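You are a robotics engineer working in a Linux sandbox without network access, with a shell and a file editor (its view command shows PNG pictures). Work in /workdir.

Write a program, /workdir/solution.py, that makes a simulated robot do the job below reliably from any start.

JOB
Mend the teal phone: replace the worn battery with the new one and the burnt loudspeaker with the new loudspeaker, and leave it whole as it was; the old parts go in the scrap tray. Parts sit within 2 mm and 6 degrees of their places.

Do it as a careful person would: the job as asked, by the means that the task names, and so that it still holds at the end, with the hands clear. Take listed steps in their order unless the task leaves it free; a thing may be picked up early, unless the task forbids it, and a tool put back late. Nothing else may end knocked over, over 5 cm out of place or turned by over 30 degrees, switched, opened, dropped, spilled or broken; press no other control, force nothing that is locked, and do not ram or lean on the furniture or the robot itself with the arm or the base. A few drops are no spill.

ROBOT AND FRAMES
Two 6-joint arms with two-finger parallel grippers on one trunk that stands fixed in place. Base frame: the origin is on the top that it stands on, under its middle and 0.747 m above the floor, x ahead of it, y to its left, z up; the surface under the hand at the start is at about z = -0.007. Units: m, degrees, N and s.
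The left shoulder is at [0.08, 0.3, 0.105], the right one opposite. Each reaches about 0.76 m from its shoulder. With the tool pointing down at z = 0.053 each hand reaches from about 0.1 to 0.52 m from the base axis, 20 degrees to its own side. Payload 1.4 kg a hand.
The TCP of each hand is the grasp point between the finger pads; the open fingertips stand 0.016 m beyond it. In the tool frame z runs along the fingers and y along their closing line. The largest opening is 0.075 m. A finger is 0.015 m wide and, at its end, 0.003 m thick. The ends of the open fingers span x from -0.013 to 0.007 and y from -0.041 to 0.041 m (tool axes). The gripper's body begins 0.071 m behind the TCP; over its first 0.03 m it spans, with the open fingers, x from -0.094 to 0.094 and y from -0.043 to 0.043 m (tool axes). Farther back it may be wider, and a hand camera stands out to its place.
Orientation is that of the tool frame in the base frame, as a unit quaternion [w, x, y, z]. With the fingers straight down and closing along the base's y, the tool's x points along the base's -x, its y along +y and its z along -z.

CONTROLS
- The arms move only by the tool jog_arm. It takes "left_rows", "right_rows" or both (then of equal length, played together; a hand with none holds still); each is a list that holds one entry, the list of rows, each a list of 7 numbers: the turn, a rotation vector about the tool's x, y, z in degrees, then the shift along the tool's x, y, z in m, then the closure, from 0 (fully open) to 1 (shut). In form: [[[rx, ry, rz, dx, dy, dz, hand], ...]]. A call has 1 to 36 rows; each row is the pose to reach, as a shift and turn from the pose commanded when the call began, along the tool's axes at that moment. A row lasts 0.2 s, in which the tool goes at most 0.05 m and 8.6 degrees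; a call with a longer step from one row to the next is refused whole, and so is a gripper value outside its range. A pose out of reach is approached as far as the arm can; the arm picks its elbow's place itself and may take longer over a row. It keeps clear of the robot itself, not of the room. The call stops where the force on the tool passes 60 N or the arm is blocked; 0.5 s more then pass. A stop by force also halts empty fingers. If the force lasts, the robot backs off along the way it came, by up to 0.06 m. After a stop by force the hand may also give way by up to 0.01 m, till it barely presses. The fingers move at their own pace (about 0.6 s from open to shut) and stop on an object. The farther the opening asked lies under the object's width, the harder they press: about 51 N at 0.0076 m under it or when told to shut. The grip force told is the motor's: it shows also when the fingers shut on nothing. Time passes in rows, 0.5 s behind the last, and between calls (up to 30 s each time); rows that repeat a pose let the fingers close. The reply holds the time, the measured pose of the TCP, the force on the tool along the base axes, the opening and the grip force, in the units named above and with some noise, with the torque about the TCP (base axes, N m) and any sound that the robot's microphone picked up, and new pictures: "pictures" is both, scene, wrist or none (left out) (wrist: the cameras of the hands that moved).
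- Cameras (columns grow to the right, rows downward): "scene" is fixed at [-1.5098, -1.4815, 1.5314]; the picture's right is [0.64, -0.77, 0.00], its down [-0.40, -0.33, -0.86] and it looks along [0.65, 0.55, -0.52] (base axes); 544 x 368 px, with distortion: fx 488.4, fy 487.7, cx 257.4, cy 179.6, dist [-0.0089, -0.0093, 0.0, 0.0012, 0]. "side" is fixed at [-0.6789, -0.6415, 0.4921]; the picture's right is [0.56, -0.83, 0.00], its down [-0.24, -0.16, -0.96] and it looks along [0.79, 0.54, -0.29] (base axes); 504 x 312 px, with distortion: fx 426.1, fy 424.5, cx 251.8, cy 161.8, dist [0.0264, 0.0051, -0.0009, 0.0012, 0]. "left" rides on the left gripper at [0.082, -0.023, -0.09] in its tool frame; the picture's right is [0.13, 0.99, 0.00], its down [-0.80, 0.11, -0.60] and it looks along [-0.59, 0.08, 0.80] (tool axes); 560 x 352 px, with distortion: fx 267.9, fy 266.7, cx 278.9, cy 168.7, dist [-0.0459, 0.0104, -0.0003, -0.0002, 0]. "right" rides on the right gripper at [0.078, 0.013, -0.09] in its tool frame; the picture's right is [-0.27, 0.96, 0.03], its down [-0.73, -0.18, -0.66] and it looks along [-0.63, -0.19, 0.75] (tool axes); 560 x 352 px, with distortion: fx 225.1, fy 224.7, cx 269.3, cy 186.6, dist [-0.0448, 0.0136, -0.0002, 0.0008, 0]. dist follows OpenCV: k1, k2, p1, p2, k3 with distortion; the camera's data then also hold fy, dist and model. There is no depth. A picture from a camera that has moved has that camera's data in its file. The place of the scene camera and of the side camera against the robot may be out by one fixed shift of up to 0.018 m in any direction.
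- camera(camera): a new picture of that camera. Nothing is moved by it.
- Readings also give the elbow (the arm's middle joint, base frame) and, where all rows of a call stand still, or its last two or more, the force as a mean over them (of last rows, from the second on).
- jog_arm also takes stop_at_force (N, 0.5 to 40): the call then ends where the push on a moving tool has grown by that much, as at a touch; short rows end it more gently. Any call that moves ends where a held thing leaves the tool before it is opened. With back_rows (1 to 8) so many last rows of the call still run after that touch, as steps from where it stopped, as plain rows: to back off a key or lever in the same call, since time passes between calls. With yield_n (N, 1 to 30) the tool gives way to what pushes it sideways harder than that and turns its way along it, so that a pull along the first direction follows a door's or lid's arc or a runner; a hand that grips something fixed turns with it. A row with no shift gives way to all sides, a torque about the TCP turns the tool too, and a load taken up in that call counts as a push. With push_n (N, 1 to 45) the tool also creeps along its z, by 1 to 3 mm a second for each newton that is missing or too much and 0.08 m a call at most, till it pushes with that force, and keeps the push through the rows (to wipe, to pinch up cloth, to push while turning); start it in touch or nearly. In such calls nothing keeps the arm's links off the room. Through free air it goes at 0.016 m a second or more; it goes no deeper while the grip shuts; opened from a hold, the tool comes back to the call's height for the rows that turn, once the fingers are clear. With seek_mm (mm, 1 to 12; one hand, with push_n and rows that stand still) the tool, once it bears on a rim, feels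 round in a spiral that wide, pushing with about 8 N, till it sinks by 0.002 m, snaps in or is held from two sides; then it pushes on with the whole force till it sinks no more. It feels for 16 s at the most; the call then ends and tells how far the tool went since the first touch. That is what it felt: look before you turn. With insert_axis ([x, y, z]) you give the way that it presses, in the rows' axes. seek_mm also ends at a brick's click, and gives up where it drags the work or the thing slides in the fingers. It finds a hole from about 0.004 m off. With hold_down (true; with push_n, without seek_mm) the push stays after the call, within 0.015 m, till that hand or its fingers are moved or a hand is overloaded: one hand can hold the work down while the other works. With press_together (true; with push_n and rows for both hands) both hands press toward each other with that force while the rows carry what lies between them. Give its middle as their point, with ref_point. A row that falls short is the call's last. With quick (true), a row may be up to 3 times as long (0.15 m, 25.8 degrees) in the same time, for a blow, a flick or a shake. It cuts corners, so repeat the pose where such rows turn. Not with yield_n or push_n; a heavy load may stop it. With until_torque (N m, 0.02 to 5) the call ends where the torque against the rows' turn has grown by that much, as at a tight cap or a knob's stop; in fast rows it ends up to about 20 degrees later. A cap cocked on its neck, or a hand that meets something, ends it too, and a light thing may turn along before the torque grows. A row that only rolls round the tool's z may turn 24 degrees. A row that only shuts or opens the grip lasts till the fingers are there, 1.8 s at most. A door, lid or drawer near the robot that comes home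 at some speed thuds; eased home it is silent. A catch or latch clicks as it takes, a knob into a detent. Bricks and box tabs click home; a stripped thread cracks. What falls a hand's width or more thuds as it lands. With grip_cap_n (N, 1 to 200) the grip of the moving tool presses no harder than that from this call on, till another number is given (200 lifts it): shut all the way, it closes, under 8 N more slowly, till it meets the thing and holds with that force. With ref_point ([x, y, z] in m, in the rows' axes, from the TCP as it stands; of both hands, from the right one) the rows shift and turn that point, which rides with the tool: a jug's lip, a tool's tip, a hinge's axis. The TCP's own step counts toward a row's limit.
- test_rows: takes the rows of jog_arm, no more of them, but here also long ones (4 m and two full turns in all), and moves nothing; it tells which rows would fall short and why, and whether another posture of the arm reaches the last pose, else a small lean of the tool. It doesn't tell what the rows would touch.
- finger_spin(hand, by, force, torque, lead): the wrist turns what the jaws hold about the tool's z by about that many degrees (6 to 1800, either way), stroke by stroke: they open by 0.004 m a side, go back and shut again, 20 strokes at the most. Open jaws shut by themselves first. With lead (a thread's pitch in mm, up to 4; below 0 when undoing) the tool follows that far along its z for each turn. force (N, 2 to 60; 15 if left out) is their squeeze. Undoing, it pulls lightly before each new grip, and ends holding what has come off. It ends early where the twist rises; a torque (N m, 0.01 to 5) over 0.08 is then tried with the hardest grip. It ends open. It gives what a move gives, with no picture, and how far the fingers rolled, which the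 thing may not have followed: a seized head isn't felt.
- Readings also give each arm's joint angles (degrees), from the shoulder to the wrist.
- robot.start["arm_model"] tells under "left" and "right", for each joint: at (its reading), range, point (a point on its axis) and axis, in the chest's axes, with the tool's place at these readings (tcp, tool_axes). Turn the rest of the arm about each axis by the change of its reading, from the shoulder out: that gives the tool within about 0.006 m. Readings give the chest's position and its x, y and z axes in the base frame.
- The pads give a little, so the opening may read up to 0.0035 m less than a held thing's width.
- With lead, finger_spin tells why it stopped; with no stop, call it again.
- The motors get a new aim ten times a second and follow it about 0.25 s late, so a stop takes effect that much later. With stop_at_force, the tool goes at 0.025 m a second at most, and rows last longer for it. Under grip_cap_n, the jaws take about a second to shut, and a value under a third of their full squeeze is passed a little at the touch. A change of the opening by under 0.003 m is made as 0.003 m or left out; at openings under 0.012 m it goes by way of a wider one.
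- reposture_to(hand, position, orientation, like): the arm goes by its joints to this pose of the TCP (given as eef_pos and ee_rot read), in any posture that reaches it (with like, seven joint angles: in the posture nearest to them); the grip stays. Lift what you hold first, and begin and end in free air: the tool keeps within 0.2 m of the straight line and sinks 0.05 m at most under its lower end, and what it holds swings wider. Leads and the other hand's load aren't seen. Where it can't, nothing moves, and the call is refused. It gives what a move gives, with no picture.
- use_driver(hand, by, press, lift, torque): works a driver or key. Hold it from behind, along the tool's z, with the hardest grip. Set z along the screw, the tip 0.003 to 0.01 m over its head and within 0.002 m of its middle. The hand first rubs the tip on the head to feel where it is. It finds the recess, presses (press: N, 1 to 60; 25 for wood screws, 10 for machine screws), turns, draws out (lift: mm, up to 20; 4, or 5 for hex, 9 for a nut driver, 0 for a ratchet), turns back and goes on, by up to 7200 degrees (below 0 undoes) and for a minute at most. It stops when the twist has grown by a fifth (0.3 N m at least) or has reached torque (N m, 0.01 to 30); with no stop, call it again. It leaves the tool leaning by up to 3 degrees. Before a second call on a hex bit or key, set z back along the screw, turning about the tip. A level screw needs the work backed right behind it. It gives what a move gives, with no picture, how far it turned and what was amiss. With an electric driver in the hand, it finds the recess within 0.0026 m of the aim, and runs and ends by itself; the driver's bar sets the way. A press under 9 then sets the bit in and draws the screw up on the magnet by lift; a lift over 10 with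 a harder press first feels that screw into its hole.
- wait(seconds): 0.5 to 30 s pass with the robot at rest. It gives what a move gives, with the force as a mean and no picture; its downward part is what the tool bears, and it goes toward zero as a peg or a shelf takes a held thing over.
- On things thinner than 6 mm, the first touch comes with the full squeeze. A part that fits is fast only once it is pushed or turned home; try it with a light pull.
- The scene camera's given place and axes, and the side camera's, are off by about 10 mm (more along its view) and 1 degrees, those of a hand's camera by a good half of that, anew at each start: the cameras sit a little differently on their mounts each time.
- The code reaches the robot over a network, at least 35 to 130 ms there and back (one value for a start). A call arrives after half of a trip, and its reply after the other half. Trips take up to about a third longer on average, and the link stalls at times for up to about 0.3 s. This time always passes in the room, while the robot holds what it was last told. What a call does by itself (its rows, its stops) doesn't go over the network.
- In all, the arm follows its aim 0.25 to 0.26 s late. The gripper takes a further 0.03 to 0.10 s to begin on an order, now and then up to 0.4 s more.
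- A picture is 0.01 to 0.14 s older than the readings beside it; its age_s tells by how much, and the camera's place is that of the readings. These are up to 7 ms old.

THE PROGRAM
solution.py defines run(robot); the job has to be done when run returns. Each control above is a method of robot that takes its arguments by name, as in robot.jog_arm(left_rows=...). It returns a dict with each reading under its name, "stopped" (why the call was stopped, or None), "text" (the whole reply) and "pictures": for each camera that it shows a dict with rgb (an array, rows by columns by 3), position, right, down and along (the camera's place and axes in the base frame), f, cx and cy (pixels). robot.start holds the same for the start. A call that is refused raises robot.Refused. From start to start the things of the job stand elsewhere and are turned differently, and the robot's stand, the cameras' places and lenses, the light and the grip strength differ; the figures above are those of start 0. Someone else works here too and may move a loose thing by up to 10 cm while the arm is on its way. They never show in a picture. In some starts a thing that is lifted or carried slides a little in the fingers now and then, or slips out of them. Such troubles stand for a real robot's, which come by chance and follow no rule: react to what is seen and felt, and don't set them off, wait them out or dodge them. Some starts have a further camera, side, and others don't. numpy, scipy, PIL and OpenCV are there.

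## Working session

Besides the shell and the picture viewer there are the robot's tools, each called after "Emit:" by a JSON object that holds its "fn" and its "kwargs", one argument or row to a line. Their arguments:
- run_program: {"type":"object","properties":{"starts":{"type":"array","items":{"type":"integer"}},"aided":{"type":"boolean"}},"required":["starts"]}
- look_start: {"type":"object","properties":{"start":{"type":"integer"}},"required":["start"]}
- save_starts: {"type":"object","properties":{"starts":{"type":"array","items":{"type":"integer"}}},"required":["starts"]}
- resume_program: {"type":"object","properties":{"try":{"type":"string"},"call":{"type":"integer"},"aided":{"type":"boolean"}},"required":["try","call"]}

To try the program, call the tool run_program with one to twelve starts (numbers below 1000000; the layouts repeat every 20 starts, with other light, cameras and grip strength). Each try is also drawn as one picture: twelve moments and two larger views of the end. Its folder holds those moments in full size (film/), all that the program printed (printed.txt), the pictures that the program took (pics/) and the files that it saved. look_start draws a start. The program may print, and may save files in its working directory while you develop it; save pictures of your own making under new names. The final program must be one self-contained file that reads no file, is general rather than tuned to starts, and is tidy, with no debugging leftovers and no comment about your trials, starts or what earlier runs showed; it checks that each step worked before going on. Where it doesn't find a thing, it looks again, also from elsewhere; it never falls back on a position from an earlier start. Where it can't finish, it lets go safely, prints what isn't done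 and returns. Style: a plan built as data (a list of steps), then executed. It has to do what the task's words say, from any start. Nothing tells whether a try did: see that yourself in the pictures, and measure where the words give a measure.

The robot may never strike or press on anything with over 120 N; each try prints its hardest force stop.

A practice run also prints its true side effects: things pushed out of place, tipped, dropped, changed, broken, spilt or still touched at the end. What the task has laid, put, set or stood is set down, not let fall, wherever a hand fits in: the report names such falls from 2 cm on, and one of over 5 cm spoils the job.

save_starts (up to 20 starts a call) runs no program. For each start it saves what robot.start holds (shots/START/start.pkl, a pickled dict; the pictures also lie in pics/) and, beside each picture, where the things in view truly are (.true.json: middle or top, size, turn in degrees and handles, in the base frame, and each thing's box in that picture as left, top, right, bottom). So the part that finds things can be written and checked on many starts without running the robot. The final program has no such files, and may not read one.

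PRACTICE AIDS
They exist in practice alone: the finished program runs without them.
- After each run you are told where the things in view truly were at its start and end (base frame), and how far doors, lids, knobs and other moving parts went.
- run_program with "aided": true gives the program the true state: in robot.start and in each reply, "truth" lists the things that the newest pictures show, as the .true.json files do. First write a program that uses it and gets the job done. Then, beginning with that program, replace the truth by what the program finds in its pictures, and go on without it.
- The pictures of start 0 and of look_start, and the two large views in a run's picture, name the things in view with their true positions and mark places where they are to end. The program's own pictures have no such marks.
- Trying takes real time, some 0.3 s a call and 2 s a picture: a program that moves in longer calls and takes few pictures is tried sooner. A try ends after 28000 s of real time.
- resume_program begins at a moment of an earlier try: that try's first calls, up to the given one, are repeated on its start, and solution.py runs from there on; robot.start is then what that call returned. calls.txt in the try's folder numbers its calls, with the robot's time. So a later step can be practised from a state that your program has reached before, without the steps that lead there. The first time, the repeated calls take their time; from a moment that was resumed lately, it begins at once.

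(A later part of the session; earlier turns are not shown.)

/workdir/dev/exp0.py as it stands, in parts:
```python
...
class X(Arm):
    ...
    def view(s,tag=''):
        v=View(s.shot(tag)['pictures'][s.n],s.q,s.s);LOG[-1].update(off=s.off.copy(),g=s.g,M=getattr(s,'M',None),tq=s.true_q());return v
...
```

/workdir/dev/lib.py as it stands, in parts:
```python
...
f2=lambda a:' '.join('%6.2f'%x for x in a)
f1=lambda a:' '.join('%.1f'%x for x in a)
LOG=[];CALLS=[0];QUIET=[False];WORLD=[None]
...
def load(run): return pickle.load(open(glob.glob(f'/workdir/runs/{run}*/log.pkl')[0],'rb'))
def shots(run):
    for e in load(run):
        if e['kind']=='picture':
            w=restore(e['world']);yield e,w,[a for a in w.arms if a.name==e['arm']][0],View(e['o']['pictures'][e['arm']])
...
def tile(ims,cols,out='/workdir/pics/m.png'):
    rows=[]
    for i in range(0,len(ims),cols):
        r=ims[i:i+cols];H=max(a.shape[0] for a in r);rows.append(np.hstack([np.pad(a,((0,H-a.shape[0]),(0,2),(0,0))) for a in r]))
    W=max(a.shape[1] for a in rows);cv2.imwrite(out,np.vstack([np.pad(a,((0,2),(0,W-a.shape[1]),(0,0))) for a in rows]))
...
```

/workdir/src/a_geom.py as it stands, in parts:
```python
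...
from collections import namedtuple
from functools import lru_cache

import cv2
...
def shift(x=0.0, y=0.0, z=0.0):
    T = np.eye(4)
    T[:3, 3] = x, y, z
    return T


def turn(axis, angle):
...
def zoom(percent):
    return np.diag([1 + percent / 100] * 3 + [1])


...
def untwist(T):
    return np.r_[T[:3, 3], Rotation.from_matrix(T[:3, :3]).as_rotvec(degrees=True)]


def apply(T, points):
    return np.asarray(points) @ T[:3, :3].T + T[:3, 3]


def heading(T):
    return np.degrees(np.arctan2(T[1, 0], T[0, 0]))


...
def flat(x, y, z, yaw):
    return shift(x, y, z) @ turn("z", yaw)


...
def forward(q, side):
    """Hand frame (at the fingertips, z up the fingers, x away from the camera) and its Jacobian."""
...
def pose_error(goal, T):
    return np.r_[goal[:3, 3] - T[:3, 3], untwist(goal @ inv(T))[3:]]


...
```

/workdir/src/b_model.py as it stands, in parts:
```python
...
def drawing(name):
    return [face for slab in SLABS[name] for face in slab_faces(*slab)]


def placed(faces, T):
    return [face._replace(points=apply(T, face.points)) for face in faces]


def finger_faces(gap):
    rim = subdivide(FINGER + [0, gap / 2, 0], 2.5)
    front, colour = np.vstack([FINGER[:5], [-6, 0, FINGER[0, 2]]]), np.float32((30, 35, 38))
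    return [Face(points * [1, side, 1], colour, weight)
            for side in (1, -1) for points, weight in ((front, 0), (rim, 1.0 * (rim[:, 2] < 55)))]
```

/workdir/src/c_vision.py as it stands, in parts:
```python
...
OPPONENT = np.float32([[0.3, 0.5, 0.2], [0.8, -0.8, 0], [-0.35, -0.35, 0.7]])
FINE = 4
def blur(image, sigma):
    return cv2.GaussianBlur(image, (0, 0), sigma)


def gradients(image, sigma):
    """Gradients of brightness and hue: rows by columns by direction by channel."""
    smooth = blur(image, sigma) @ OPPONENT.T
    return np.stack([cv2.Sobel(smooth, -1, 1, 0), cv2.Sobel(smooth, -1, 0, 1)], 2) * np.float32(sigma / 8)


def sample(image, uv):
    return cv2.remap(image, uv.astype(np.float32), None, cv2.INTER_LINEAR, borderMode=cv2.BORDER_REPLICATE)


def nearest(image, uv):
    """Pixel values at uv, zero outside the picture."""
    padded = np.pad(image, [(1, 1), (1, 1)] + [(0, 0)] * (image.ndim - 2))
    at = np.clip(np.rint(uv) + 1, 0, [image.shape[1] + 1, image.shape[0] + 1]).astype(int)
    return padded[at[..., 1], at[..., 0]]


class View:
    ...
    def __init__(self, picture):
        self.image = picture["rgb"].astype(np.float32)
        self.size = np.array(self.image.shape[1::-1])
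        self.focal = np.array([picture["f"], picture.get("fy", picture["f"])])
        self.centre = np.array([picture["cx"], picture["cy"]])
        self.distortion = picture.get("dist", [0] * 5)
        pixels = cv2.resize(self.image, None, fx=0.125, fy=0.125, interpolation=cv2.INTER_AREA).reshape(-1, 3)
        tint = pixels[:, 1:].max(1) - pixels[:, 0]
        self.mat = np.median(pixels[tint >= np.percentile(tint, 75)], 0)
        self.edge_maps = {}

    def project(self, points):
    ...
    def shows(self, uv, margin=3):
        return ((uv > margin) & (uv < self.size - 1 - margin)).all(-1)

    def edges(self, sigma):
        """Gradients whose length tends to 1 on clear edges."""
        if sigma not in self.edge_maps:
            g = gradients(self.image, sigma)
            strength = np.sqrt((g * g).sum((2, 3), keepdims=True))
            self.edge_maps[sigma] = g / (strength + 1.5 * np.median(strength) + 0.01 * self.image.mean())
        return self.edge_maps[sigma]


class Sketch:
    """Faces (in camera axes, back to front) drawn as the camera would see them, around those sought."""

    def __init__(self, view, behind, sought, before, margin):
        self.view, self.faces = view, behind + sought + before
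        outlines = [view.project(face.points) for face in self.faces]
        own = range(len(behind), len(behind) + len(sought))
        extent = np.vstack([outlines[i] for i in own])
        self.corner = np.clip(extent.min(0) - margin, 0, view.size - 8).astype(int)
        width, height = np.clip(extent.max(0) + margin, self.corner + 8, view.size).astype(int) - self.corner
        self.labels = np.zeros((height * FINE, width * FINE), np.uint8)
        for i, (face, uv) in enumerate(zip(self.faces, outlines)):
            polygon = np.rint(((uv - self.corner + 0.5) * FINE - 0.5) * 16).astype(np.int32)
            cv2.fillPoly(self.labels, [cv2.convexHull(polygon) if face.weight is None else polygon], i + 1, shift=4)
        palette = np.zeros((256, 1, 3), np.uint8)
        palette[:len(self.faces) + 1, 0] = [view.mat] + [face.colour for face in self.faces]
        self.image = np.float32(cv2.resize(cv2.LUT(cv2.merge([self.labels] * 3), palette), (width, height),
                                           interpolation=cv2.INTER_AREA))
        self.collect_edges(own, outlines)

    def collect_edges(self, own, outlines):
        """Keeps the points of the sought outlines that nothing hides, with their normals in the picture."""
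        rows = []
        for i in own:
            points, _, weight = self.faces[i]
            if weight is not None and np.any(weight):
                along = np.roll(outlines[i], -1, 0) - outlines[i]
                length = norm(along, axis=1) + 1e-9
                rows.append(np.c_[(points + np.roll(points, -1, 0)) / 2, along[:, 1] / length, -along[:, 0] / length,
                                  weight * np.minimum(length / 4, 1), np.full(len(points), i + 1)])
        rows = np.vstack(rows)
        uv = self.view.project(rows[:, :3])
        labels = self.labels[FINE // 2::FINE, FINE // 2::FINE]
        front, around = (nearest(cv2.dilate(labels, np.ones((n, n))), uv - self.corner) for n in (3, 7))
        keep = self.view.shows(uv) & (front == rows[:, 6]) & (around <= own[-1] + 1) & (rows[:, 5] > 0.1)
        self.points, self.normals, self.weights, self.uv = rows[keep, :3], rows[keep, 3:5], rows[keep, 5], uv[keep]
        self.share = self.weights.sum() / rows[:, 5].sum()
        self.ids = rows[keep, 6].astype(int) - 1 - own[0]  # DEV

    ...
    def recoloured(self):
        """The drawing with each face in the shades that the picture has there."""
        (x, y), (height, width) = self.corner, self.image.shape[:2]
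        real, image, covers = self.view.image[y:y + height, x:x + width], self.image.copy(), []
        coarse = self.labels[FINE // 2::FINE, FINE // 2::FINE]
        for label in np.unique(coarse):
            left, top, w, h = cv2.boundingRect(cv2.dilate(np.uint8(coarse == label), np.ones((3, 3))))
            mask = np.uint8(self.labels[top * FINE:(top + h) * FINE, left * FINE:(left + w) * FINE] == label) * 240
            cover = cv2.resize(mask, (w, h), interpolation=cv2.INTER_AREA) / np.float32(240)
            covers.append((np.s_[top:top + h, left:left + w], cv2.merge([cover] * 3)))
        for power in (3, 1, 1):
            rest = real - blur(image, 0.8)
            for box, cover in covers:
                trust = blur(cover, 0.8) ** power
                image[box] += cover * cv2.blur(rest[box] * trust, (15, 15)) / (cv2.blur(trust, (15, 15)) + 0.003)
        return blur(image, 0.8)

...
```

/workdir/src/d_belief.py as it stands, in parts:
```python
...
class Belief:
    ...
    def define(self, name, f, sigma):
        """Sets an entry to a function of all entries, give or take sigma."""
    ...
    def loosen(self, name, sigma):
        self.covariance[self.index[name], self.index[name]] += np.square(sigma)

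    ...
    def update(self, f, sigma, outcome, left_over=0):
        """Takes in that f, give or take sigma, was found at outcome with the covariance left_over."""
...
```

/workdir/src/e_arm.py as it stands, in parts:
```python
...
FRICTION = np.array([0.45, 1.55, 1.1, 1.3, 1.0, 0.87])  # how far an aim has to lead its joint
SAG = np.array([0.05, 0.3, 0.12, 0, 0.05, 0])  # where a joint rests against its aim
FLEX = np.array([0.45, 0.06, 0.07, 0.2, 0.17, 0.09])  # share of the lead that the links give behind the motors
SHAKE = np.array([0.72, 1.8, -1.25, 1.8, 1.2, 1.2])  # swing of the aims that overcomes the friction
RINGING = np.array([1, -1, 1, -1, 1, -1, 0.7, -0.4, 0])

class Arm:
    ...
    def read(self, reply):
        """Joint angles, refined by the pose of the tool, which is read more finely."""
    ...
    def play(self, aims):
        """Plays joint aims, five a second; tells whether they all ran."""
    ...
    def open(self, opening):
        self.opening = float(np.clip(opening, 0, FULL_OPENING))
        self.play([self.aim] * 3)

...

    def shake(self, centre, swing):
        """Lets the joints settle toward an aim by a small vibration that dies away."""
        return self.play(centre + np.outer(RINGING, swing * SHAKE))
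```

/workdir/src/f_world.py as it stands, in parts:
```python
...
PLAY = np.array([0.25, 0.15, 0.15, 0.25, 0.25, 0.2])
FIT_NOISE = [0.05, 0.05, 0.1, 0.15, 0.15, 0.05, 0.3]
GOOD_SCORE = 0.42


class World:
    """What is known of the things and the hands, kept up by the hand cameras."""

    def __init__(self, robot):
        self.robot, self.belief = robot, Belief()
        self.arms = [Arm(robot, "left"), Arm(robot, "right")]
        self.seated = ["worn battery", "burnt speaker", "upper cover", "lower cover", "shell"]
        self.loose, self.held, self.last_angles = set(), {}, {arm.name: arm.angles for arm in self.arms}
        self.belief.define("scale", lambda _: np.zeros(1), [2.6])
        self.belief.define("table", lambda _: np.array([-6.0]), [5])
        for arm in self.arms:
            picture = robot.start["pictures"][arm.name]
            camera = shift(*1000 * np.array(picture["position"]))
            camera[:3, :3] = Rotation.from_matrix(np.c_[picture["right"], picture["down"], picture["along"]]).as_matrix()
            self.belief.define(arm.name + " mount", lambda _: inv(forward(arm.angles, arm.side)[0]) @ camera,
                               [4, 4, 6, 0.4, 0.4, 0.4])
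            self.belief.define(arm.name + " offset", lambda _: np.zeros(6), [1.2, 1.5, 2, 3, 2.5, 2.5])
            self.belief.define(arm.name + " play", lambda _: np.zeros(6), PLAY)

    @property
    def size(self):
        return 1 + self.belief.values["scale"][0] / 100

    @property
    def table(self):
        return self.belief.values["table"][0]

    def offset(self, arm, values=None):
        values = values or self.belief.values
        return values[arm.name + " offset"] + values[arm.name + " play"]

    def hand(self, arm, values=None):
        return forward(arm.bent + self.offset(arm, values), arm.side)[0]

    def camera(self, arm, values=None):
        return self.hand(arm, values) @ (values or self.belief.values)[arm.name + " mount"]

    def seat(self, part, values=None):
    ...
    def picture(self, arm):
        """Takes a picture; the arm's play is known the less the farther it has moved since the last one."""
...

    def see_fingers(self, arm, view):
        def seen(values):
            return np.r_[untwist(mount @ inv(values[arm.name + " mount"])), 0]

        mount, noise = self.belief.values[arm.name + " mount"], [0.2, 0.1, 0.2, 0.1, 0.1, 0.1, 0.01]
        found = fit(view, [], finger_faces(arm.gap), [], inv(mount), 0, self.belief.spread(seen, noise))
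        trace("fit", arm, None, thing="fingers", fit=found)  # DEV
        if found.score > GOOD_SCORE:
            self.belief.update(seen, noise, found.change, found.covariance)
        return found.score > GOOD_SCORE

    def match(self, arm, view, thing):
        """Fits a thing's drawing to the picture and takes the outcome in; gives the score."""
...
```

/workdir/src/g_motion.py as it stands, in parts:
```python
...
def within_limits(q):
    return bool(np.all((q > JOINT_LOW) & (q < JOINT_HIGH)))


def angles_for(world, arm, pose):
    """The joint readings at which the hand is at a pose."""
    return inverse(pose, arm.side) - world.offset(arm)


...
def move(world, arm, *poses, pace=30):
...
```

View /workdir/pics/m2.png

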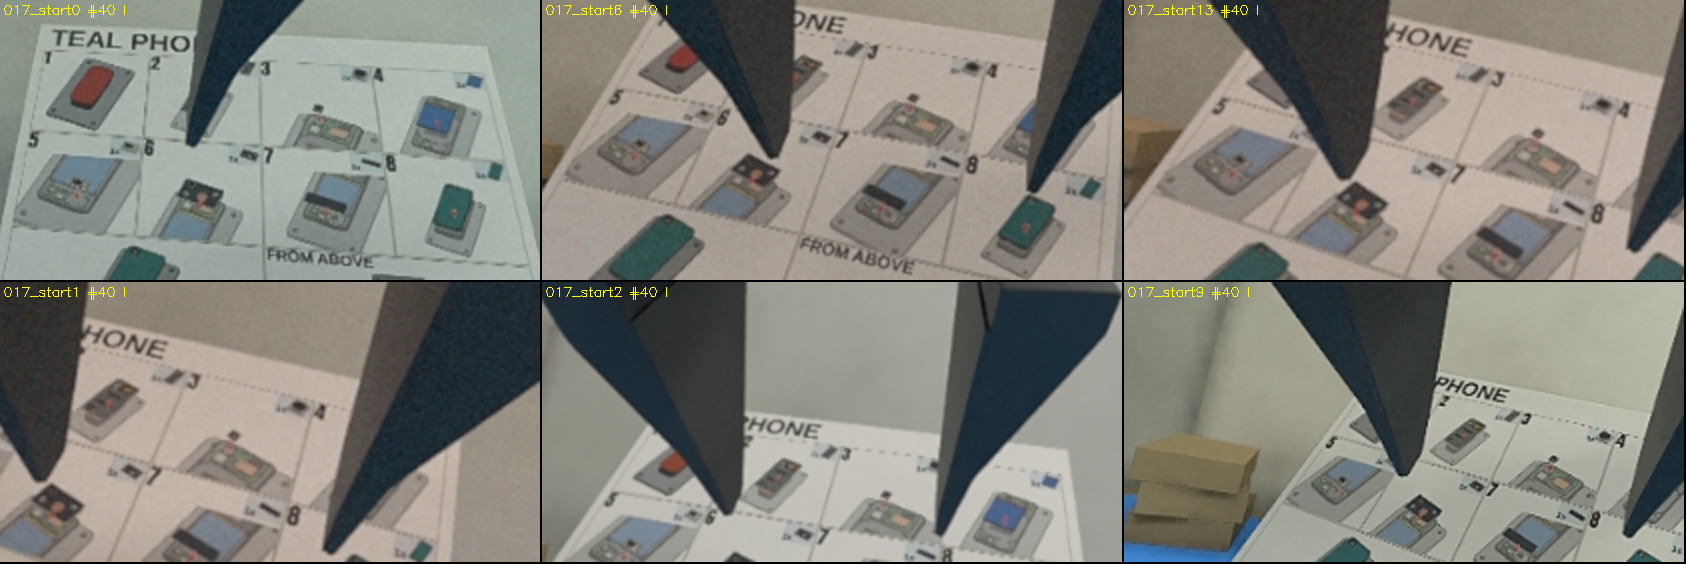

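View /workdir/pics/m.png

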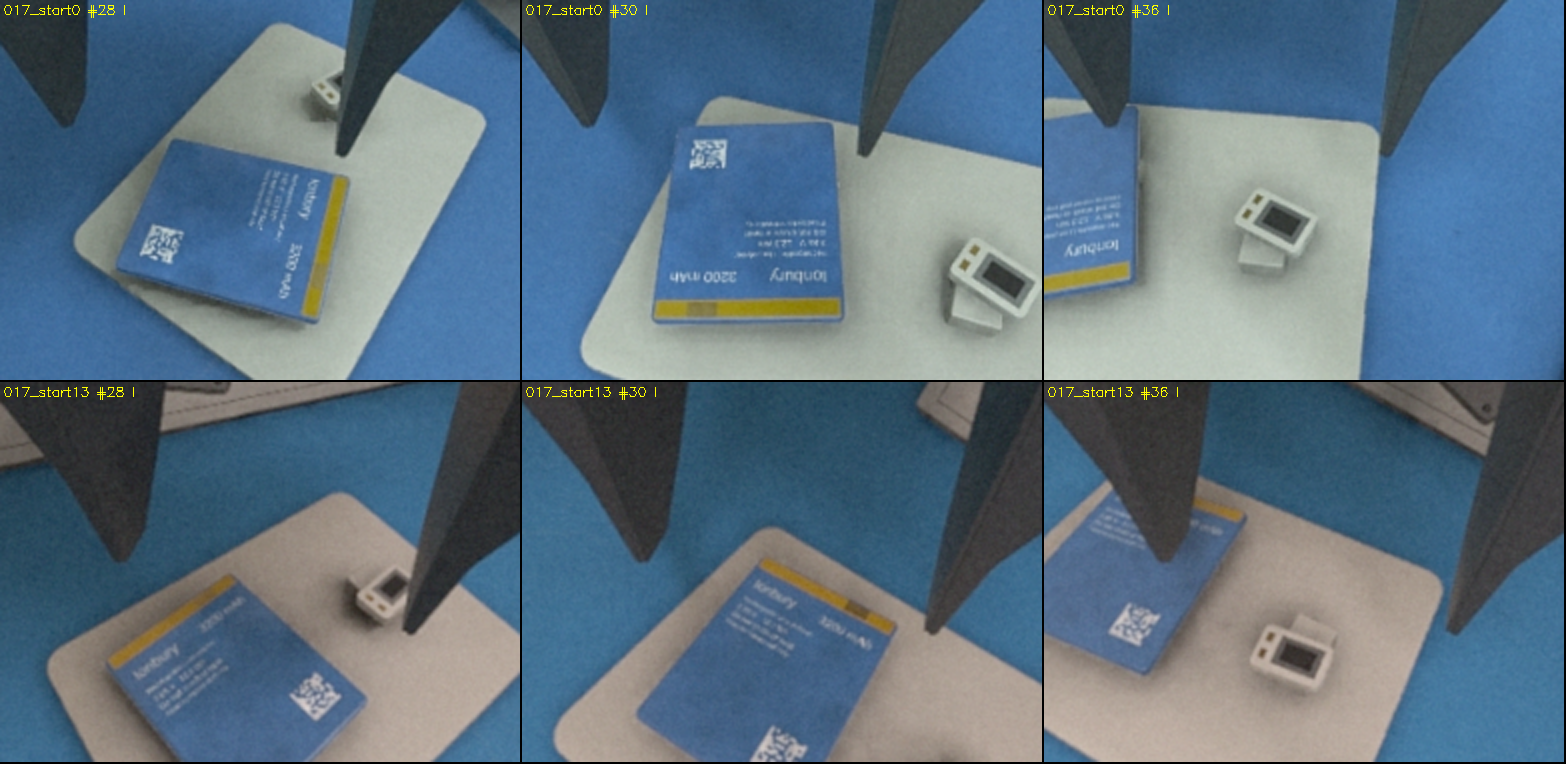

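```bash
cd /workdir && python3 - <<'E'
p='src/c_vision.py';s=open(p).read()
s=s.replace('''def sample(image, uv):''','''def edge_map(image, sigma, level=None):
    """Gradients whose length tends to 1 on clear edges."""
    g = gradients(image, sigma)
    strength = np.sqrt((g * g).sum((2, 3), keepdims=True))
    return g / (strength + (level or 1.5 * np.median(strength) + 0.01 * image.mean()))


def sample(image, uv):''')
a=s.index('    def edges(self');b=s.index('class Sketch')
s=s[:a]+'''    def edges(self, sigma):
        if sigma not in self.edge_maps:
            self.edge_maps[sigma] = edge_map(self.image, sigma)
        return self.edge_maps[sigma]

    def colours_at(self, points, before):
        """The colours seen at points (camera axes), and whether they show past the faces before them."""
        hidden = np.zeros(self.image.shape[:2], np.uint8)
        for face in before:
            cv2.fillPoly(hidden, [np.int32(self.project(face.points))], 1)
        uv = self.project(points)
        shown = self.shows(uv) & (points[..., 2] > 20) & (nearest(cv2.dilate(hidden, np.ones((9, 9))), uv) == 0)
        return sample(self.image, uv), shown


'''+s[b:]
s=s.replace('''        palette = np.zeros((256, 1, 3), np.uint8)
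        palette[:len(self.faces) + 1, 0] = [view.mat] + [face.colour for face in self.faces]
''','''        self.real = view.image[self.corner[1]:, self.corner[0]:][:height, :width]
        self.coarse = self.labels[FINE // 2::FINE, FINE // 2::FINE]
        palette = np.zeros((256, 1, 3), np.uint8)
        palette[0] = np.median(self.real[self.coarse == self.coarse.min()], 0)
        palette[1:len(self.faces) + 1, 0] = [face.colour for face in self.faces]
''')
s=s.replace('''        labels = self.labels[FINE // 2::FINE, FINE // 2::FINE]
        front, around = (nearest(cv2.dilate(labels,''','''        front, around = (nearest(cv2.dilate(self.coarse,''')
s=s.replace('''        (x, y), (height, width) = self.corner, self.image.shape[:2]
        real, image, covers = self.view.image[y:y + height, x:x + width], self.image.copy(), []
        coarse = self.labels[FINE // 2::FINE, FINE // 2::FINE]
        for label in np.unique(coarse):
            left, top, w, h = cv2.boundingRect(cv2.dilate(np.uint8(coarse == label)''','''        image, covers = self.image.copy(), []
        for label in np.unique(self.coarse):
            left, top, w, h = cv2.boundingRect(cv2.dilate(np.uint8(self.coarse == label)''').replace('rest = real - blur','rest = self.real - blur')
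s=s.rstrip()+'''


def bench_points(pitch, z):
    """A grid over the part of the bench that the arms work in: rows along y, columns along x."""
    x, y = np.meshgrid(np.arange(0, 600, pitch), np.arange(-620, 620, pitch))
    return np.float32(np.stack([x, y, np.full(x.shape, z)], -1))


def likely_places(view, camera, faces, z, before, count):
    """The level poses at height z at which a drawing best matches the picture as seen from above."""
    radius = max(norm(face.points[:, :2], axis=1).max() for face in faces)
    pitch = max(radius / 24, 0.9)
    points = bench_points(pitch, z)
    image, shown = view.colours_at(apply(inv(camera), points), before)
    shown &= norm(points - camera[:3, 3], axis=-1) < min(30 * radius, 600)
    left, top, width, height = cv2.boundingRect(np.uint8(shown))
    if min(width, height) < 8:
        return []
    box, half = np.s_[top:top + height, left:left + width], int(radius / pitch) + 4
    seen = np.pad(edge_map(image[box], 1, 3) * shown[box][..., None, None], [(half, half)] * 2 + [(0, 0)] * 2)
    best, best_yaw = np.zeros((2, height, width))
    for ground in (view.mat, (110, 112, 108)):
        for yaw in range(0, 360, 12):
            plan = np.full(((2 * half + 1) * FINE,) * 2 + (3,), ground, np.float32)
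            for face in placed(faces, turn("z", yaw)):
                cv2.fillPoly(plan, [np.int32((face.points[:, :2] / pitch + half + 0.5) * FINE)], face.colour.tolist())
            drawn = edge_map(cv2.resize(plan, (2 * half + 1,) * 2, interpolation=cv2.INTER_AREA), 1, 6)
            score = sum(cv2.matchTemplate(seen[:, :, k], drawn[:, :, k], cv2.TM_CCORR) for k in (0, 1)) / (drawn ** 2).sum()
            best, best_yaw = np.maximum(best, score), np.where(score > best, yaw, best_yaw)
    places = []
    for _ in range(count):
        row, column = np.unravel_index(best.argmax(), best.shape)
        places.append(flat(*points[box][row, column], best_yaw[row, column]))
        view.peaks = getattr(view, "peaks", []) + [best.max()]  # DEV
        cv2.circle(best, (int(column), int(row)), half // 2, 0, -1)
    return places


'''
open(p,'w').write(s)
E
cat > dev/s1.py <<'E'
from lib import *
QUIET[0]=True
for run in sys.argv[1:]:
    T={}
    for e in load(run):
        if e['kind']=='picture': T.update({t['name']:t for t in e['o']['truth']})
    for e,w,arm,v in shots(run):
        if e['call'] not in(2,7,9,13,18,20,26,32,38): continue
        out=[]
        for n,tn,h in(('shell','back shell',40.5),('new battery','battery',16.5),('new speaker','loudspeaker',16.5)):
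            if arm.name=='right' and n!='shell': continue
            cam=w.camera(arm);t=time.time();v.peaks=[]
            P=likely_places(v,cam,drawing(n),w.table+h,placed(finger_faces(arm.gap),inv(cam)@w.hand(arm)),4)
            c=np.array(T[tn]['centre'])*1e3;d=[norm(p[:2,3]-c[:2]) for p in P];k=int(np.argmin(d))
            vis=v.colours_at(apply(inv(cam),c[None,None]),placed(finger_faces(arm.gap),inv(cam)@w.hand(arm)))[1][0,0]
            out.append('%s vis%d rank %d d %3.0f yaw %4.0f pk %s'%(n[-4:],vis,k,d[k],(heading(P[k])-T[tn]['yaw']-90+180)%360-180,' '.join('%.2f'%x for x in v.peaks[:2])))
        print(run[9:],e['call'],arm.name[0],' | '.join(out))
print(time.time()-t)
E
python3 dev/s1.py 017_start0 017_start1/ 2>&1 | tail -30
```

```text
0 2 r hell vis0 rank 3 d 339 yaw   94 pk 0.54 0.52
0 7 r hell vis1 rank 1 d 286 yaw   -2 pk 0.53 0.49
0 9 r hell vis0 rank 2 d 274 yaw   -2 pk 0.64 0.61
0 13 l hell vis1 rank 1 d  41 yaw  -38 pk 0.50 0.49 | tery vis1 rank 0 d  10 yaw   -1 pk 0.78 0.51 | aker vis1 rank 0 d  14 yaw    3 pk 0.96 0.48
0 18 l hell vis1 rank 2 d  86 yaw   82 pk 0.60 0.43 | tery vis1 rank 0 d  16 yaw   -1 pk 0.71 0.58 | aker vis0 rank 0 d  65 yaw -141 pk 0.40 0.39
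0 20 l hell vis1 rank 3 d  50 yaw   -2 pk 0.58 0.49 | tery vis1 rank 0 d  35 yaw   -1 pk 0.50 0.42 | aker vis1 rank 0 d  24 yaw    3 pk 0.84 0.49
0 26 l hell vis1 rank 1 d  29 yaw  -38 pk 0.52 0.49 | tery vis1 rank 0 d   8 yaw   -1 pk 0.88 0.50 | aker vis1 rank 0 d   7 yaw    3 pk 1.02 0.46
0 32 l hell vis1 rank 0 d  19 yaw   -2 pk 0.50 0.41 | tery vis1 rank 0 d  12 yaw   -1 pk 0.61 0.47 | aker vis1 rank 0 d  10 yaw    3 pk 0.96 0.46
0 38 l hell vis1 rank 0 d  25 yaw   10 pk 0.39 0.39 | tery vis1 rank 2 d  27 yaw   -1 pk 0.47 0.46 | aker vis1 rank 0 d  19 yaw    3 pk 0.87 0.38
Traceback (most recent call last):
  File "/workdir/dev/s1.py", line 5, in <module>
    for e in load(run):
             ~~~~^^^^^
  File "/workdir/dev/lib.py", line 29, in load
    def load(run): return pickle.load(open(glob.glob(f'/workdir/runs/{run}*/log.pkl')[0],'rb'))
                                           ~~~~~~~~~~~~~~~~~~~~~~~~~~~~~~~~~~~~~~~~~~^^^
IndexError: list index out of range
```

```bash
cd /workdir && python3 - <<'E'
p='src/c_vision.py';s=open(p).read()
s=s.replace('''    places = []
    for _ in range(count):''','''    tint = np.log((image[box] + 10) / (np.median(plan[(plan != plan[0, 0]).any(2)], 0) + 10)) @ OPPONENT.T
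    alike = np.exp(-((tint / [1.2, 0.4, 0.4]) ** 2).sum(2))
    best *= blur(np.where(shown[box], alike, 0.5), half / 4)
    places = []
    for _ in range(count):''').replace("pitch = max(radius / 24, 0.9)","pitch = max(radius / 18, 0.9)")
open(p,'w').write(s)
p='dev/lib.py';s=open(p).read()
s=s.replace("glob.glob(f'/workdir/runs/{run}*/log.pkl')[0]","(glob.glob(f'/workdir/runs/{run}/log.pkl')+glob.glob(f'/workdir/runs/{run}_*/log.pkl'))[0]")
open(p,'w').write(s)
E
sed -i 's/not in(2,7,9,13,18,20,26,32,38)/not in(7,13,18,20,38)/' dev/s1.py; export OMP_NUM_THREADS=1 OPENBLAS_NUM_THREADS=1; (python3 dev/s1.py 017_start0 017_start1 017_start2 > /tmp/a 2>&1 &  python3 dev/s1.py 017_start6 017_start9 017_start13 >/tmp/b 2>&1; wait); cat /tmp/a /tmp/b
```

```text
0 7 r hell vis1 rank 2 d  49 yaw -146 pk 0.27 0.19
0 13 l hell vis1 rank 1 d  12 yaw  166 pk 0.29 0.20 | tery vis1 rank 0 d  11 yaw   -1 pk 0.64 0.41 | aker vis1 rank 0 d  14 yaw    3 pk 0.61 0.42
0 18 l hell vis1 rank 0 d  23 yaw  166 pk 0.25 0.18 | tery vis1 rank 0 d  17 yaw   -1 pk 0.54 0.41 | aker vis0 rank 1 d  59 yaw  111 pk 0.37 0.32
0 20 l hell vis1 rank 0 d   5 yaw  142 pk 0.23 0.22 | tery vis1 rank 1 d  16 yaw -109 pk 0.40 0.36 | aker vis1 rank 1 d  18 yaw -153 pk 0.58 0.34
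0 38 l hell vis1 rank 1 d  27 yaw   10 pk 0.26 0.24 | tery vis1 rank 2 d 153 yaw   47 pk 0.42 0.40 | aker vis1 rank 0 d  19 yaw    3 pk 0.54 0.32
1 7 r hell vis0 rank 3 d 215 yaw -171 pk 0.38 0.37
1 13 l hell vis0 rank 1 d 420 yaw   45 pk 0.27 0.25 | tery vis0 rank 3 d 174 yaw  169 pk 0.21 0.19 | aker vis0 rank 1 d  97 yaw  153 pk 0.18 0.12
1 18 l hell vis1 rank 2 d 210 yaw  -87 pk 0.35 0.34 | tery vis0 rank 0 d   4 yaw   85 pk 0.17 0.16 | aker vis0 rank 3 d  85 yaw    9 pk 0.27 0.18
1 20 l hell vis0 rank 1 d 107 yaw  -75 pk 0.44 0.35 | tery vis0 rank 1 d  25 yaw -179 pk 0.18 0.18 | aker vis1 rank 3 d 477 yaw  -87 pk 0.27 0.26
1 38 l hell vis1 rank 3 d  56 yaw -135 pk 0.34 0.27 | tery vis0 rank 2 d  39 yaw -179 pk 0.19 0.18 | aker vis0 rank 3 d 273 yaw   93 pk 0.44 0.43
2 7 r hell vis1 rank 0 d  29 yaw   -1 pk 0.30 0.26
2 13 l hell vis1 rank 3 d 172 yaw  -85 pk 0.28 0.28 | tery vis1 rank 0 d  11 yaw   -2 pk 0.62 0.27 | aker vis1 rank 0 d   7 yaw    0 pk 0.74 0.46
2 18 l hell vis0 rank 3 d 184 yaw  -85 pk 0.40 0.32 | tery vis1 rank 0 d  22 yaw   -2 pk 0.59 0.28 | aker vis0 rank 1 d 104 yaw    0 pk 0.47 0.46
2 20 l hell vis1 rank 2 d  50 yaw  -13 pk 0.36 0.27 | tery vis1 rank 0 d  25 yaw   -2 pk 0.74 0.32 | aker vis1 rank 0 d  23 yaw    0 pk 0.66 0.50
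2 38 l hell vis1 rank 2 d  79 yaw  179 pk 0.36 0.35 | tery vis1 rank 0 d  13 yaw   -2 pk 0.47 0.26 | aker vis1 rank 0 d  12 yaw    0 pk 0.59 0.45
2.9371540546417236
6 7 r hell vis1 rank 0 d  13 yaw    8 pk 0.23 0.22
6 13 l hell vis0 rank 0 d 279 yaw  152 pk 0.17 0.16 | tery vis1 rank 2 d  15 yaw  -14 pk 0.47 0.20 | aker vis1 rank 3 d  77 yaw    8 pk 0.35 0.30
6 18 l hell vis1 rank 0 d  27 yaw   -4 pk 0.25 0.18 | tery vis0 rank 3 d  27 yaw   -2 pk 0.17 0.13 | aker vis1 rank 1 d  70 yaw    8 pk 0.30 0.25
6 20 l hell vis0 rank 2 d 204 yaw   80 pk 0.20 0.18 | tery vis1 rank 0 d  18 yaw  -98 pk 0.42 0.25 | aker vis1 rank 2 d  69 yaw    8 pk 0.34 0.27
6 38 l hell vis1 rank 3 d  39 yaw -160 pk 0.19 0.17 | tery vis1 rank 0 d  17 yaw   -2 pk 0.19 0.14 | aker vis0 rank 3 d  81 yaw   92 pk 0.32 0.29
9 7 r hell vis0 rank 3 d  23 yaw -106 pk 0.33 0.21
9 13 l hell vis0 rank 0 d 242 yaw  -34 pk 0.19 0.16 | tery vis1 rank 0 d  17 yaw    2 pk 0.47 0.23 | aker vis0 rank 1 d  86 yaw   89 pk 0.34 0.32
9 18 l hell vis1 rank 1 d  20 yaw  122 pk 0.24 0.21 | tery vis1 rank 2 d  12 yaw -178 pk 0.78 0.29 | aker vis1 rank 0 d  13 yaw   -7 pk 0.60 0.44
9 20 l hell vis0 rank 1 d 249 yaw  -22 pk 0.23 0.22 | tery vis1 rank 3 d  21 yaw   86 pk 0.22 0.21 | aker vis0 rank 1 d  68 yaw  101 pk 0.32 0.31
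9 38 l hell vis1 rank 0 d  35 yaw -154 pk 0.22 0.17 | tery vis1 rank 1 d  24 yaw  -94 pk 0.44 0.25 | aker vis1 rank 0 d  22 yaw   -7 pk 0.59 0.50
13 7 r hell vis0 rank 3 d  91 yaw   76 pk 0.26 0.24
13 13 l hell vis0 rank 1 d 183 yaw  -92 pk 0.22 0.19 | tery vis1 rank 0 d  22 yaw   -4 pk 0.52 0.42 | aker vis1 rank 0 d  21 yaw   -4 pk 0.58 0.37
13 18 l hell vis1 rank 2 d  80 yaw  136 pk 0.21 0.19 | tery vis0 rank 3 d  90 yaw -100 pk 0.28 0.26 | aker vis0 rank 1 d  42 yaw  -88 pk 0.30 0.25
13 20 l hell vis0 rank 1 d 170 yaw  -92 pk 0.29 0.25 | tery vis1 rank 0 d  11 yaw   -4 pk 0.56 0.41 | aker vis1 rank 1 d  39 yaw   80 pk 0.32 0.30
13 38 l hell vis1 rank 1 d  39 yaw -164 pk 0.18 0.17 | tery vis1 rank 1 d  20 yaw   -4 pk 0.47 0.37 | aker vis1 rank 0 d  18 yaw   -4 pk 0.45 0.34
2.923740863800049
```

```bash
cd /workdir && cat > dev/s2.py <<'E'
from lib import *
ims=[]
for run in sys.argv[1:]:
    pts=bench_points(4,5);num=0;den=0;K=0
    for e,w,arm,v in shots(run):
        if e['call'] not in(2,7,9,11,13,18,20,22): continue
        cam=w.camera(arm);im,sh=v.colours_at(apply(inv(cam),pts),placed(finger_faces(arm.gap),inv(cam)@w.hand(arm)))
        d=norm(pts-cam[:3,3],axis=-1);wt=sh*(d<620)*(300/d)**4
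        num=num+im*wt[...,None];den=den+wt
        mat=norm(im/(norm(im,axis=2,keepdims=True)+1e-6)-v.mat/norm(v.mat),axis=2)<0.12
        dark=~mat&(im.mean(2)<np.percentile(v.image.mean(2),97)*.7)&(im[...,0]<1.4*im[...,1]);red=im[...,0]>1.8*im[...,1:].max(2)
        K=K+np.dstack([mat,dark,red])*wt[...,None]
    print(v.mat,np.percentile(v.image.mean(2),97))
    f=lambda a:np.uint8(np.clip(a/(den[...,None]+1e-9),0,255)).transpose(1,0,2)[::-1,::-1]
    ims+=[cv2.resize(np.vstack([f(num*1.4)[...,::-1],f(K*255)]),None,fx=1.5,fy=1.5)]
tile(ims,3)
E
python3 dev/s2.py 017_start{0,1,2,6,9,13}
```

```text
[ 42.08  83.23 131.26] 157.33333
[41.8  71.48 63.27] 164.66667
[32.81 65.19 66.94] 176.0
[ 25.03  79.2  108.87] 148.0
[ 40.05 103.42 186.02] 170.66667
[34.23 40.74 41.8 ] 163.66667
```

View /workdir/pics/m.png

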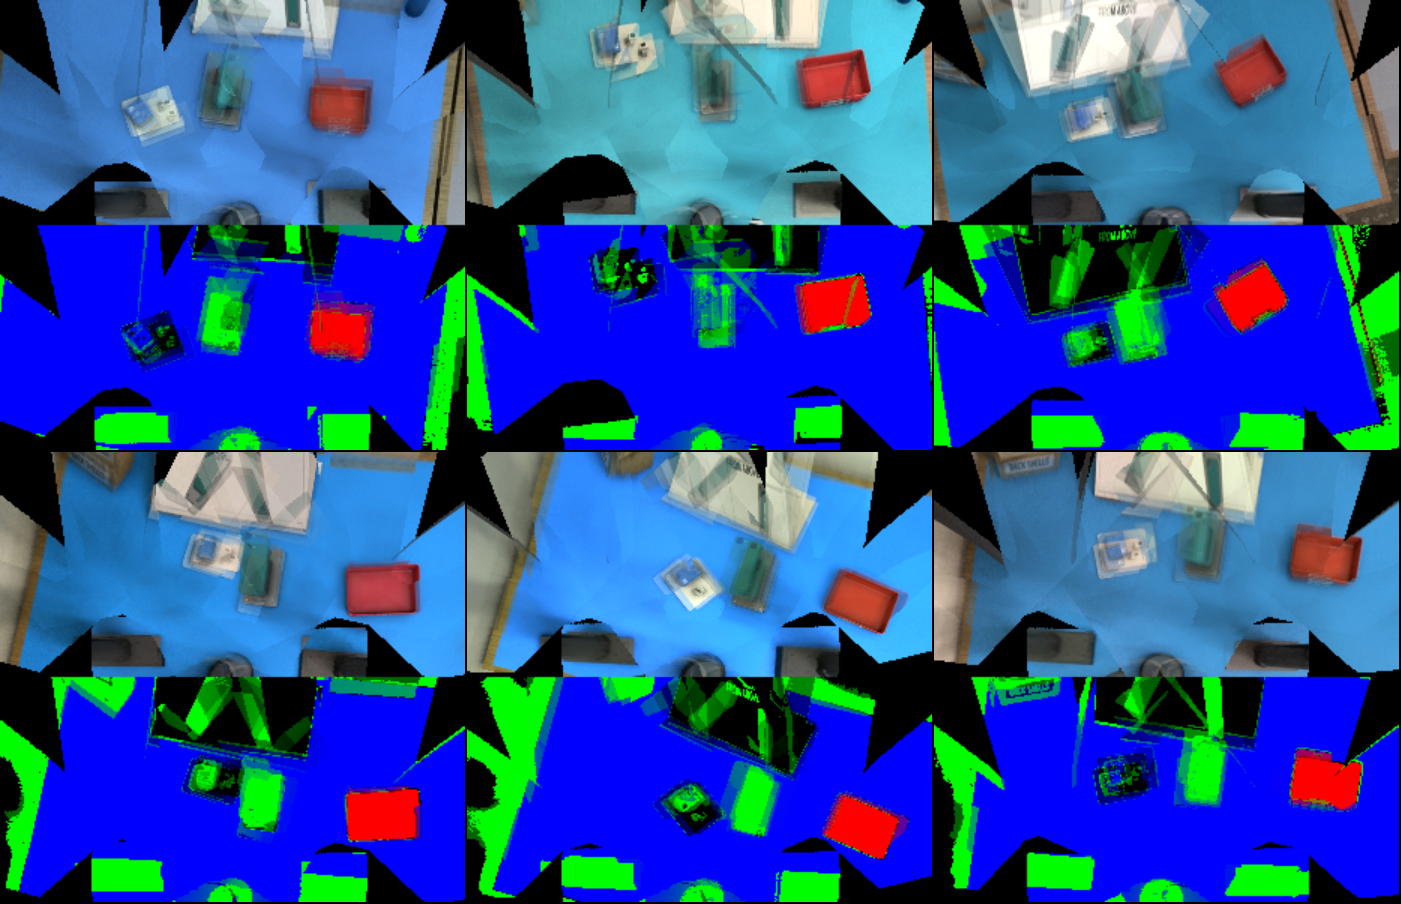

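```bash
cd /workdir && python3 - <<'E'
p='src/c_vision.py';s=open(p).read()
s=s.replace("np.percentile(tint, 75)","np.percentile(tint, 88)")
s=s.replace("def likely_places(view, camera, faces, z, before, count):","def likely_places(view, camera, faces, z, before, allowed, count):")
s=s.replace("    best *= blur(np.where(shown[box], alike, 0.5), half / 4)\n","    best *= blur(np.where(shown[box], alike, 0.5), half / 4) * allowed(points[box])\n")
open(p,'w').write(s)
p='src/a_geom.py';s=open(p).read()
s=s.replace("from functools import lru_cache\n","from copy import deepcopy\nfrom functools import lru_cache\nfrom itertools import product\n")
open(p,'w').write(s)
p='src/e_arm.py';s=open(p).read()
s=s.replace("RINGING =","RESPONSE = np.array([0.6, 0.35, 0.45, 0.45, 0.4, 0.5])  # share of its error that a shaken joint makes up\nSCATTER = np.array([0.08, 0.1, 0.13, 0.09, 0.06, 0.07])\nRINGING =")
s=s[:s.index('    def shake(')]+'''    def shake(self, rest, swing, lead=0):
        """Frees the joints by a small vibration, off centre by lead, that dies away at rest."""
        return self.play(rest - SAG + np.outer(RINGING, swing * SHAKE) + np.outer(RINGING != 0, lead))

    def settle(self, goal, tolerance):
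        """Eases the hand to within a tolerance of its pose at goal, by those joints that add the least scatter."""
        J = forward(goal, self.side)[1] / np.array(tolerance)[:, None]

        def outlook(used):
            step = np.linalg.lstsq(J * used, J @ error, rcond=None)[0]
            scatter = (J * J).sum(0) @ (used * SCATTER ** 2 + (0.2 * step) ** 2)
            return norm(J @ (error - step)) ** 2 + scatter, used, step

        for _ in range(8):
            error = goal - self.bent
            print("      settle", f2(J @ error * tolerance), "|", f2(error))  # DEV
            if abs(J @ error).max() < 1:
                return
            _, used, step = min(map(outlook, list(product((0, 1), repeat=6))[1:]))
            rest = self.bent - FLEX * SAG + step
            before = self.angles  # DEV
            self.shake(np.where(used, rest, self.aim + SAG), 1.1 * np.array(used),
                       np.clip((1 / RESPONSE - 1) * (rest - self.angles), -0.6 * FRICTION, 0.6 * FRICTION) * used)
            LOG[-1].update(used=used, step=rest - before, got=self.angles - before)  # DEV


'''
open(p,'w').write(s)

p='src/f_world.py';s=open(p).read()
s=s.replace('''GOOD_SCORE = 0.42

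''','''GOOD_SCORE = 0.42
CELL = 4
MAT, DARK, BRIGHT, RED = range(4)


class Bench:
    """A map of what the bench shows from above: bare mat, dark things, bright things and the red tray."""

    def __init__(self, z):
        self.points = bench_points(CELL, z)
        self.votes = np.zeros(self.points.shape[:2] + (4,), np.float32)

    def kinds(self, view, camera, before):
        image, shown = view.colours_at(apply(inv(camera), self.points), before)
        mat = norm(image / (norm(image, axis=2, keepdims=True) + 1) - view.mat / norm(view.mat), axis=2) < 0.13
        red = image[..., 0] > 1.8 * image[..., 1:].max(2)
        bright = image.mean(2) > 0.65 * np.percentile(view.image.mean(2), 99)
        return np.eye(4)[np.select([mat, red, bright], [MAT, RED, BRIGHT], DARK)] * shown[..., None]

    def add(self, view, camera, before):
        distance = norm(self.points - camera[:3, 3], axis=2, keepdims=True)
        self.votes += self.kinds(view, camera, before) * (distance < 620) * (300 / distance) ** 4

    def share(self, kind):
        return self.votes[..., kind] / (self.votes.sum(2) + 1e-6)

    def at(self, grid, points):
        return nearest(grid, (points[..., :2] - self.points[0, 0, :2]) / CELL)

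    def peaks(self, grid, count):
        grid, found = np.float32(grid), []
        for _ in range(count):
            column, row = cv2.minMaxLoc(grid)[3]
            found.append(self.points[row, column, :2].astype(float))
            cv2.circle(grid, (column, row), 80 // CELL, -1, -1)
        return found


def depth_in(mask):
    """How far each cell of the map lies inside a mask."""
    return CELL * cv2.distanceTransform(np.uint8(mask), cv2.DIST_L2, 5)

''')
s=s.replace('''    def see_fingers(''','''    def in_hand(self, arm):
        """The faces of the fingers and of what they hold, in camera axes."""
        values, part = self.belief.values, self.held.get(arm.name)
        faces = placed(drawing(part), values[part] @ zoom(values["scale"][0])) if part else []
        return placed(faces + finger_faces(arm.gap), inv(values[arm.name + " mount"]))

    def see_fingers(''')
s=s.rstrip()+'''

    def best_match(self, arm, view, thing, guesses, enough=1.0):
        """Matches a thing after each guess (a change of the belief) and keeps the best outcome if it is good."""
        start, best, best_score = self.belief, self.belief, GOOD_SCORE
        for guess in guesses:
            self.belief = deepcopy(start)
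            guess()
            score = self.match(arm, view, thing)
            if score > best_score + 0.01:
                best, best_score = self.belief, score
            if score > enough:
                break
        self.belief = best
        return best is not start

    def spot(self, arm, view, thing, heights, allowed):
        """Looks for a thing anywhere in a picture, with its top near one of the heights over the bench."""
        def suppose(place):
            def level(values):
                camera = self.camera(arm, values)
                ray, z = camera[:3, :3] @ seen[:3, 3], values["table"][0] + height * (1 + values["scale"][0] / 100)
                return flat(*camera[:3, 3] + ray * (z - camera[2, 3]) / ray[2], heading(camera @ seen))

            seen, height = inv(self.camera(arm)) @ place, place[2, 3] - self.table
            return lambda: self.belief.define(thing, level, [8, 8, 0.4, 0.2, 0.2, 7] if thing == "phone" else [5, 5, 7, 2, 2, 7])

        faces = drawing("shell" if thing == "phone" else thing)
        places = [place @ turn("z", yaw) for height in heights for place in
                  likely_places(view, self.camera(arm), faces, self.table + height, self.in_hand(arm), allowed, 3)
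                  for yaw in (0, 180)]
        return self.best_match(arm, view, thing, [suppose(place) for place in places])

    def see(self, arm, view, thing):
        """Follows a thing in a picture; where it matches badly, the thing or the arm may have shifted."""
        def loosened(amount):
            if thing == "phone":
                return lambda: self.belief.loosen(arm.name + " play", amount * PLAY)
            tilt = 0.2 if thing in self.loose else 1.5
            return lambda: self.belief.loosen(thing, amount * np.array([1, 1, 0.3, 0.2, tilt, 1]))

        return self.best_match(arm, view, thing, [loosened(0.2), loosened(4)], enough=0.55)

    def look(self, arm, *things):
        view = self.picture(arm)
        return all([self.see(arm, view, thing) for thing in things])


'''
open(p,'w').write(s)
E
cat >> src/g_motion.py <<'E'
def post(arm, bearing):
    """A high pose near the shoulder, turned outward by bearing."""
    return shift(60, 300 * arm.side) @ turn("z", bearing * arm.side) @ shift(170, 0, 135)


def lookout(world, arm, xy, height=105):
    """A pose from which the camera sees a place on the bench, or None."""
    bearing = np.degrees(np.arctan2(xy[1] - 300 * arm.side, xy[0] - 60))
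    for pitch in (0, 8, 16, 24):
        pose = flat(*xy, world.table + height, 0.6 * bearing) @ shift(-20 - 3 * pitch) @ turn("y", -pitch)
        if within_limits(angles_for(world, arm, pose)):
            return pose
    return None


E
cat > solution.py <<'E'
import sys;sys.path.insert(0,'/workdir/dev')
from lib import *
@logged
def run(robot):
    w=World(robot);L,R=w.arms;B=Bench(w.table+10)
    for a in(L,R):
        move(w,a,post(a,0));w.see_fingers(a,w.picture(a));a.open(50)
        for b in(-65,-35,25):
            move(w,a,post(a,b));v=w.picture(a);B.add(v,w.camera(a),w.in_hand(a))
        w.see_fingers(a,v);a.open(75)
    x,y=B.points[...,0],B.points[...,1]
    xy=B.peaks(blur(B.share(DARK)-B.share(BRIGHT),30/CELL)*(abs(x-320)<150)*(abs(y)<250),1)[0];print('phone guess',xy)
    a=L if xy[1]>0 else R
    move(w,a,lookout(w,a,xy));v=w.picture(a)
    assert w.spot(a,v,'phone',[40.5],lambda p:norm(p[...,:2]-xy,axis=-1)<90)
    def rep(): print('STATE phone',f1(untwist(w.pose('phone'))),'scale %.3f table %.1f'%(w.size,w.table),'off',f2(w.belief.values[a.name+' offset']),'play',f2(w.belief.values[a.name+' play']))
    rep()
    for T in(flat(10,0,40,0),flat(-10,0,25,-60*a.side),flat(0,0,15,0)):
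        move(w,a,w.pose('phone')@T);w.look(a,'phone');rep()
    rng=np.random.default_rng(0)
    for i in range(14):
        T=w.pose('phone')@flat(*rng.uniform(-2,2,3)+[0,0,12],rng.uniform(-1,1));n=CALLS[0]
        a.settle(angles_for(w,a,T),[.3,.3,.5,.6,.6,.3]);e0=pose_error(T,w.hand(a));n=CALLS[0]-n;w.look(a,'phone')
        print('RESULT',n,f2(e0),'|',f2(pose_error(T,w.hand(a))))
    rep()
E
```

```text
(no output)
```

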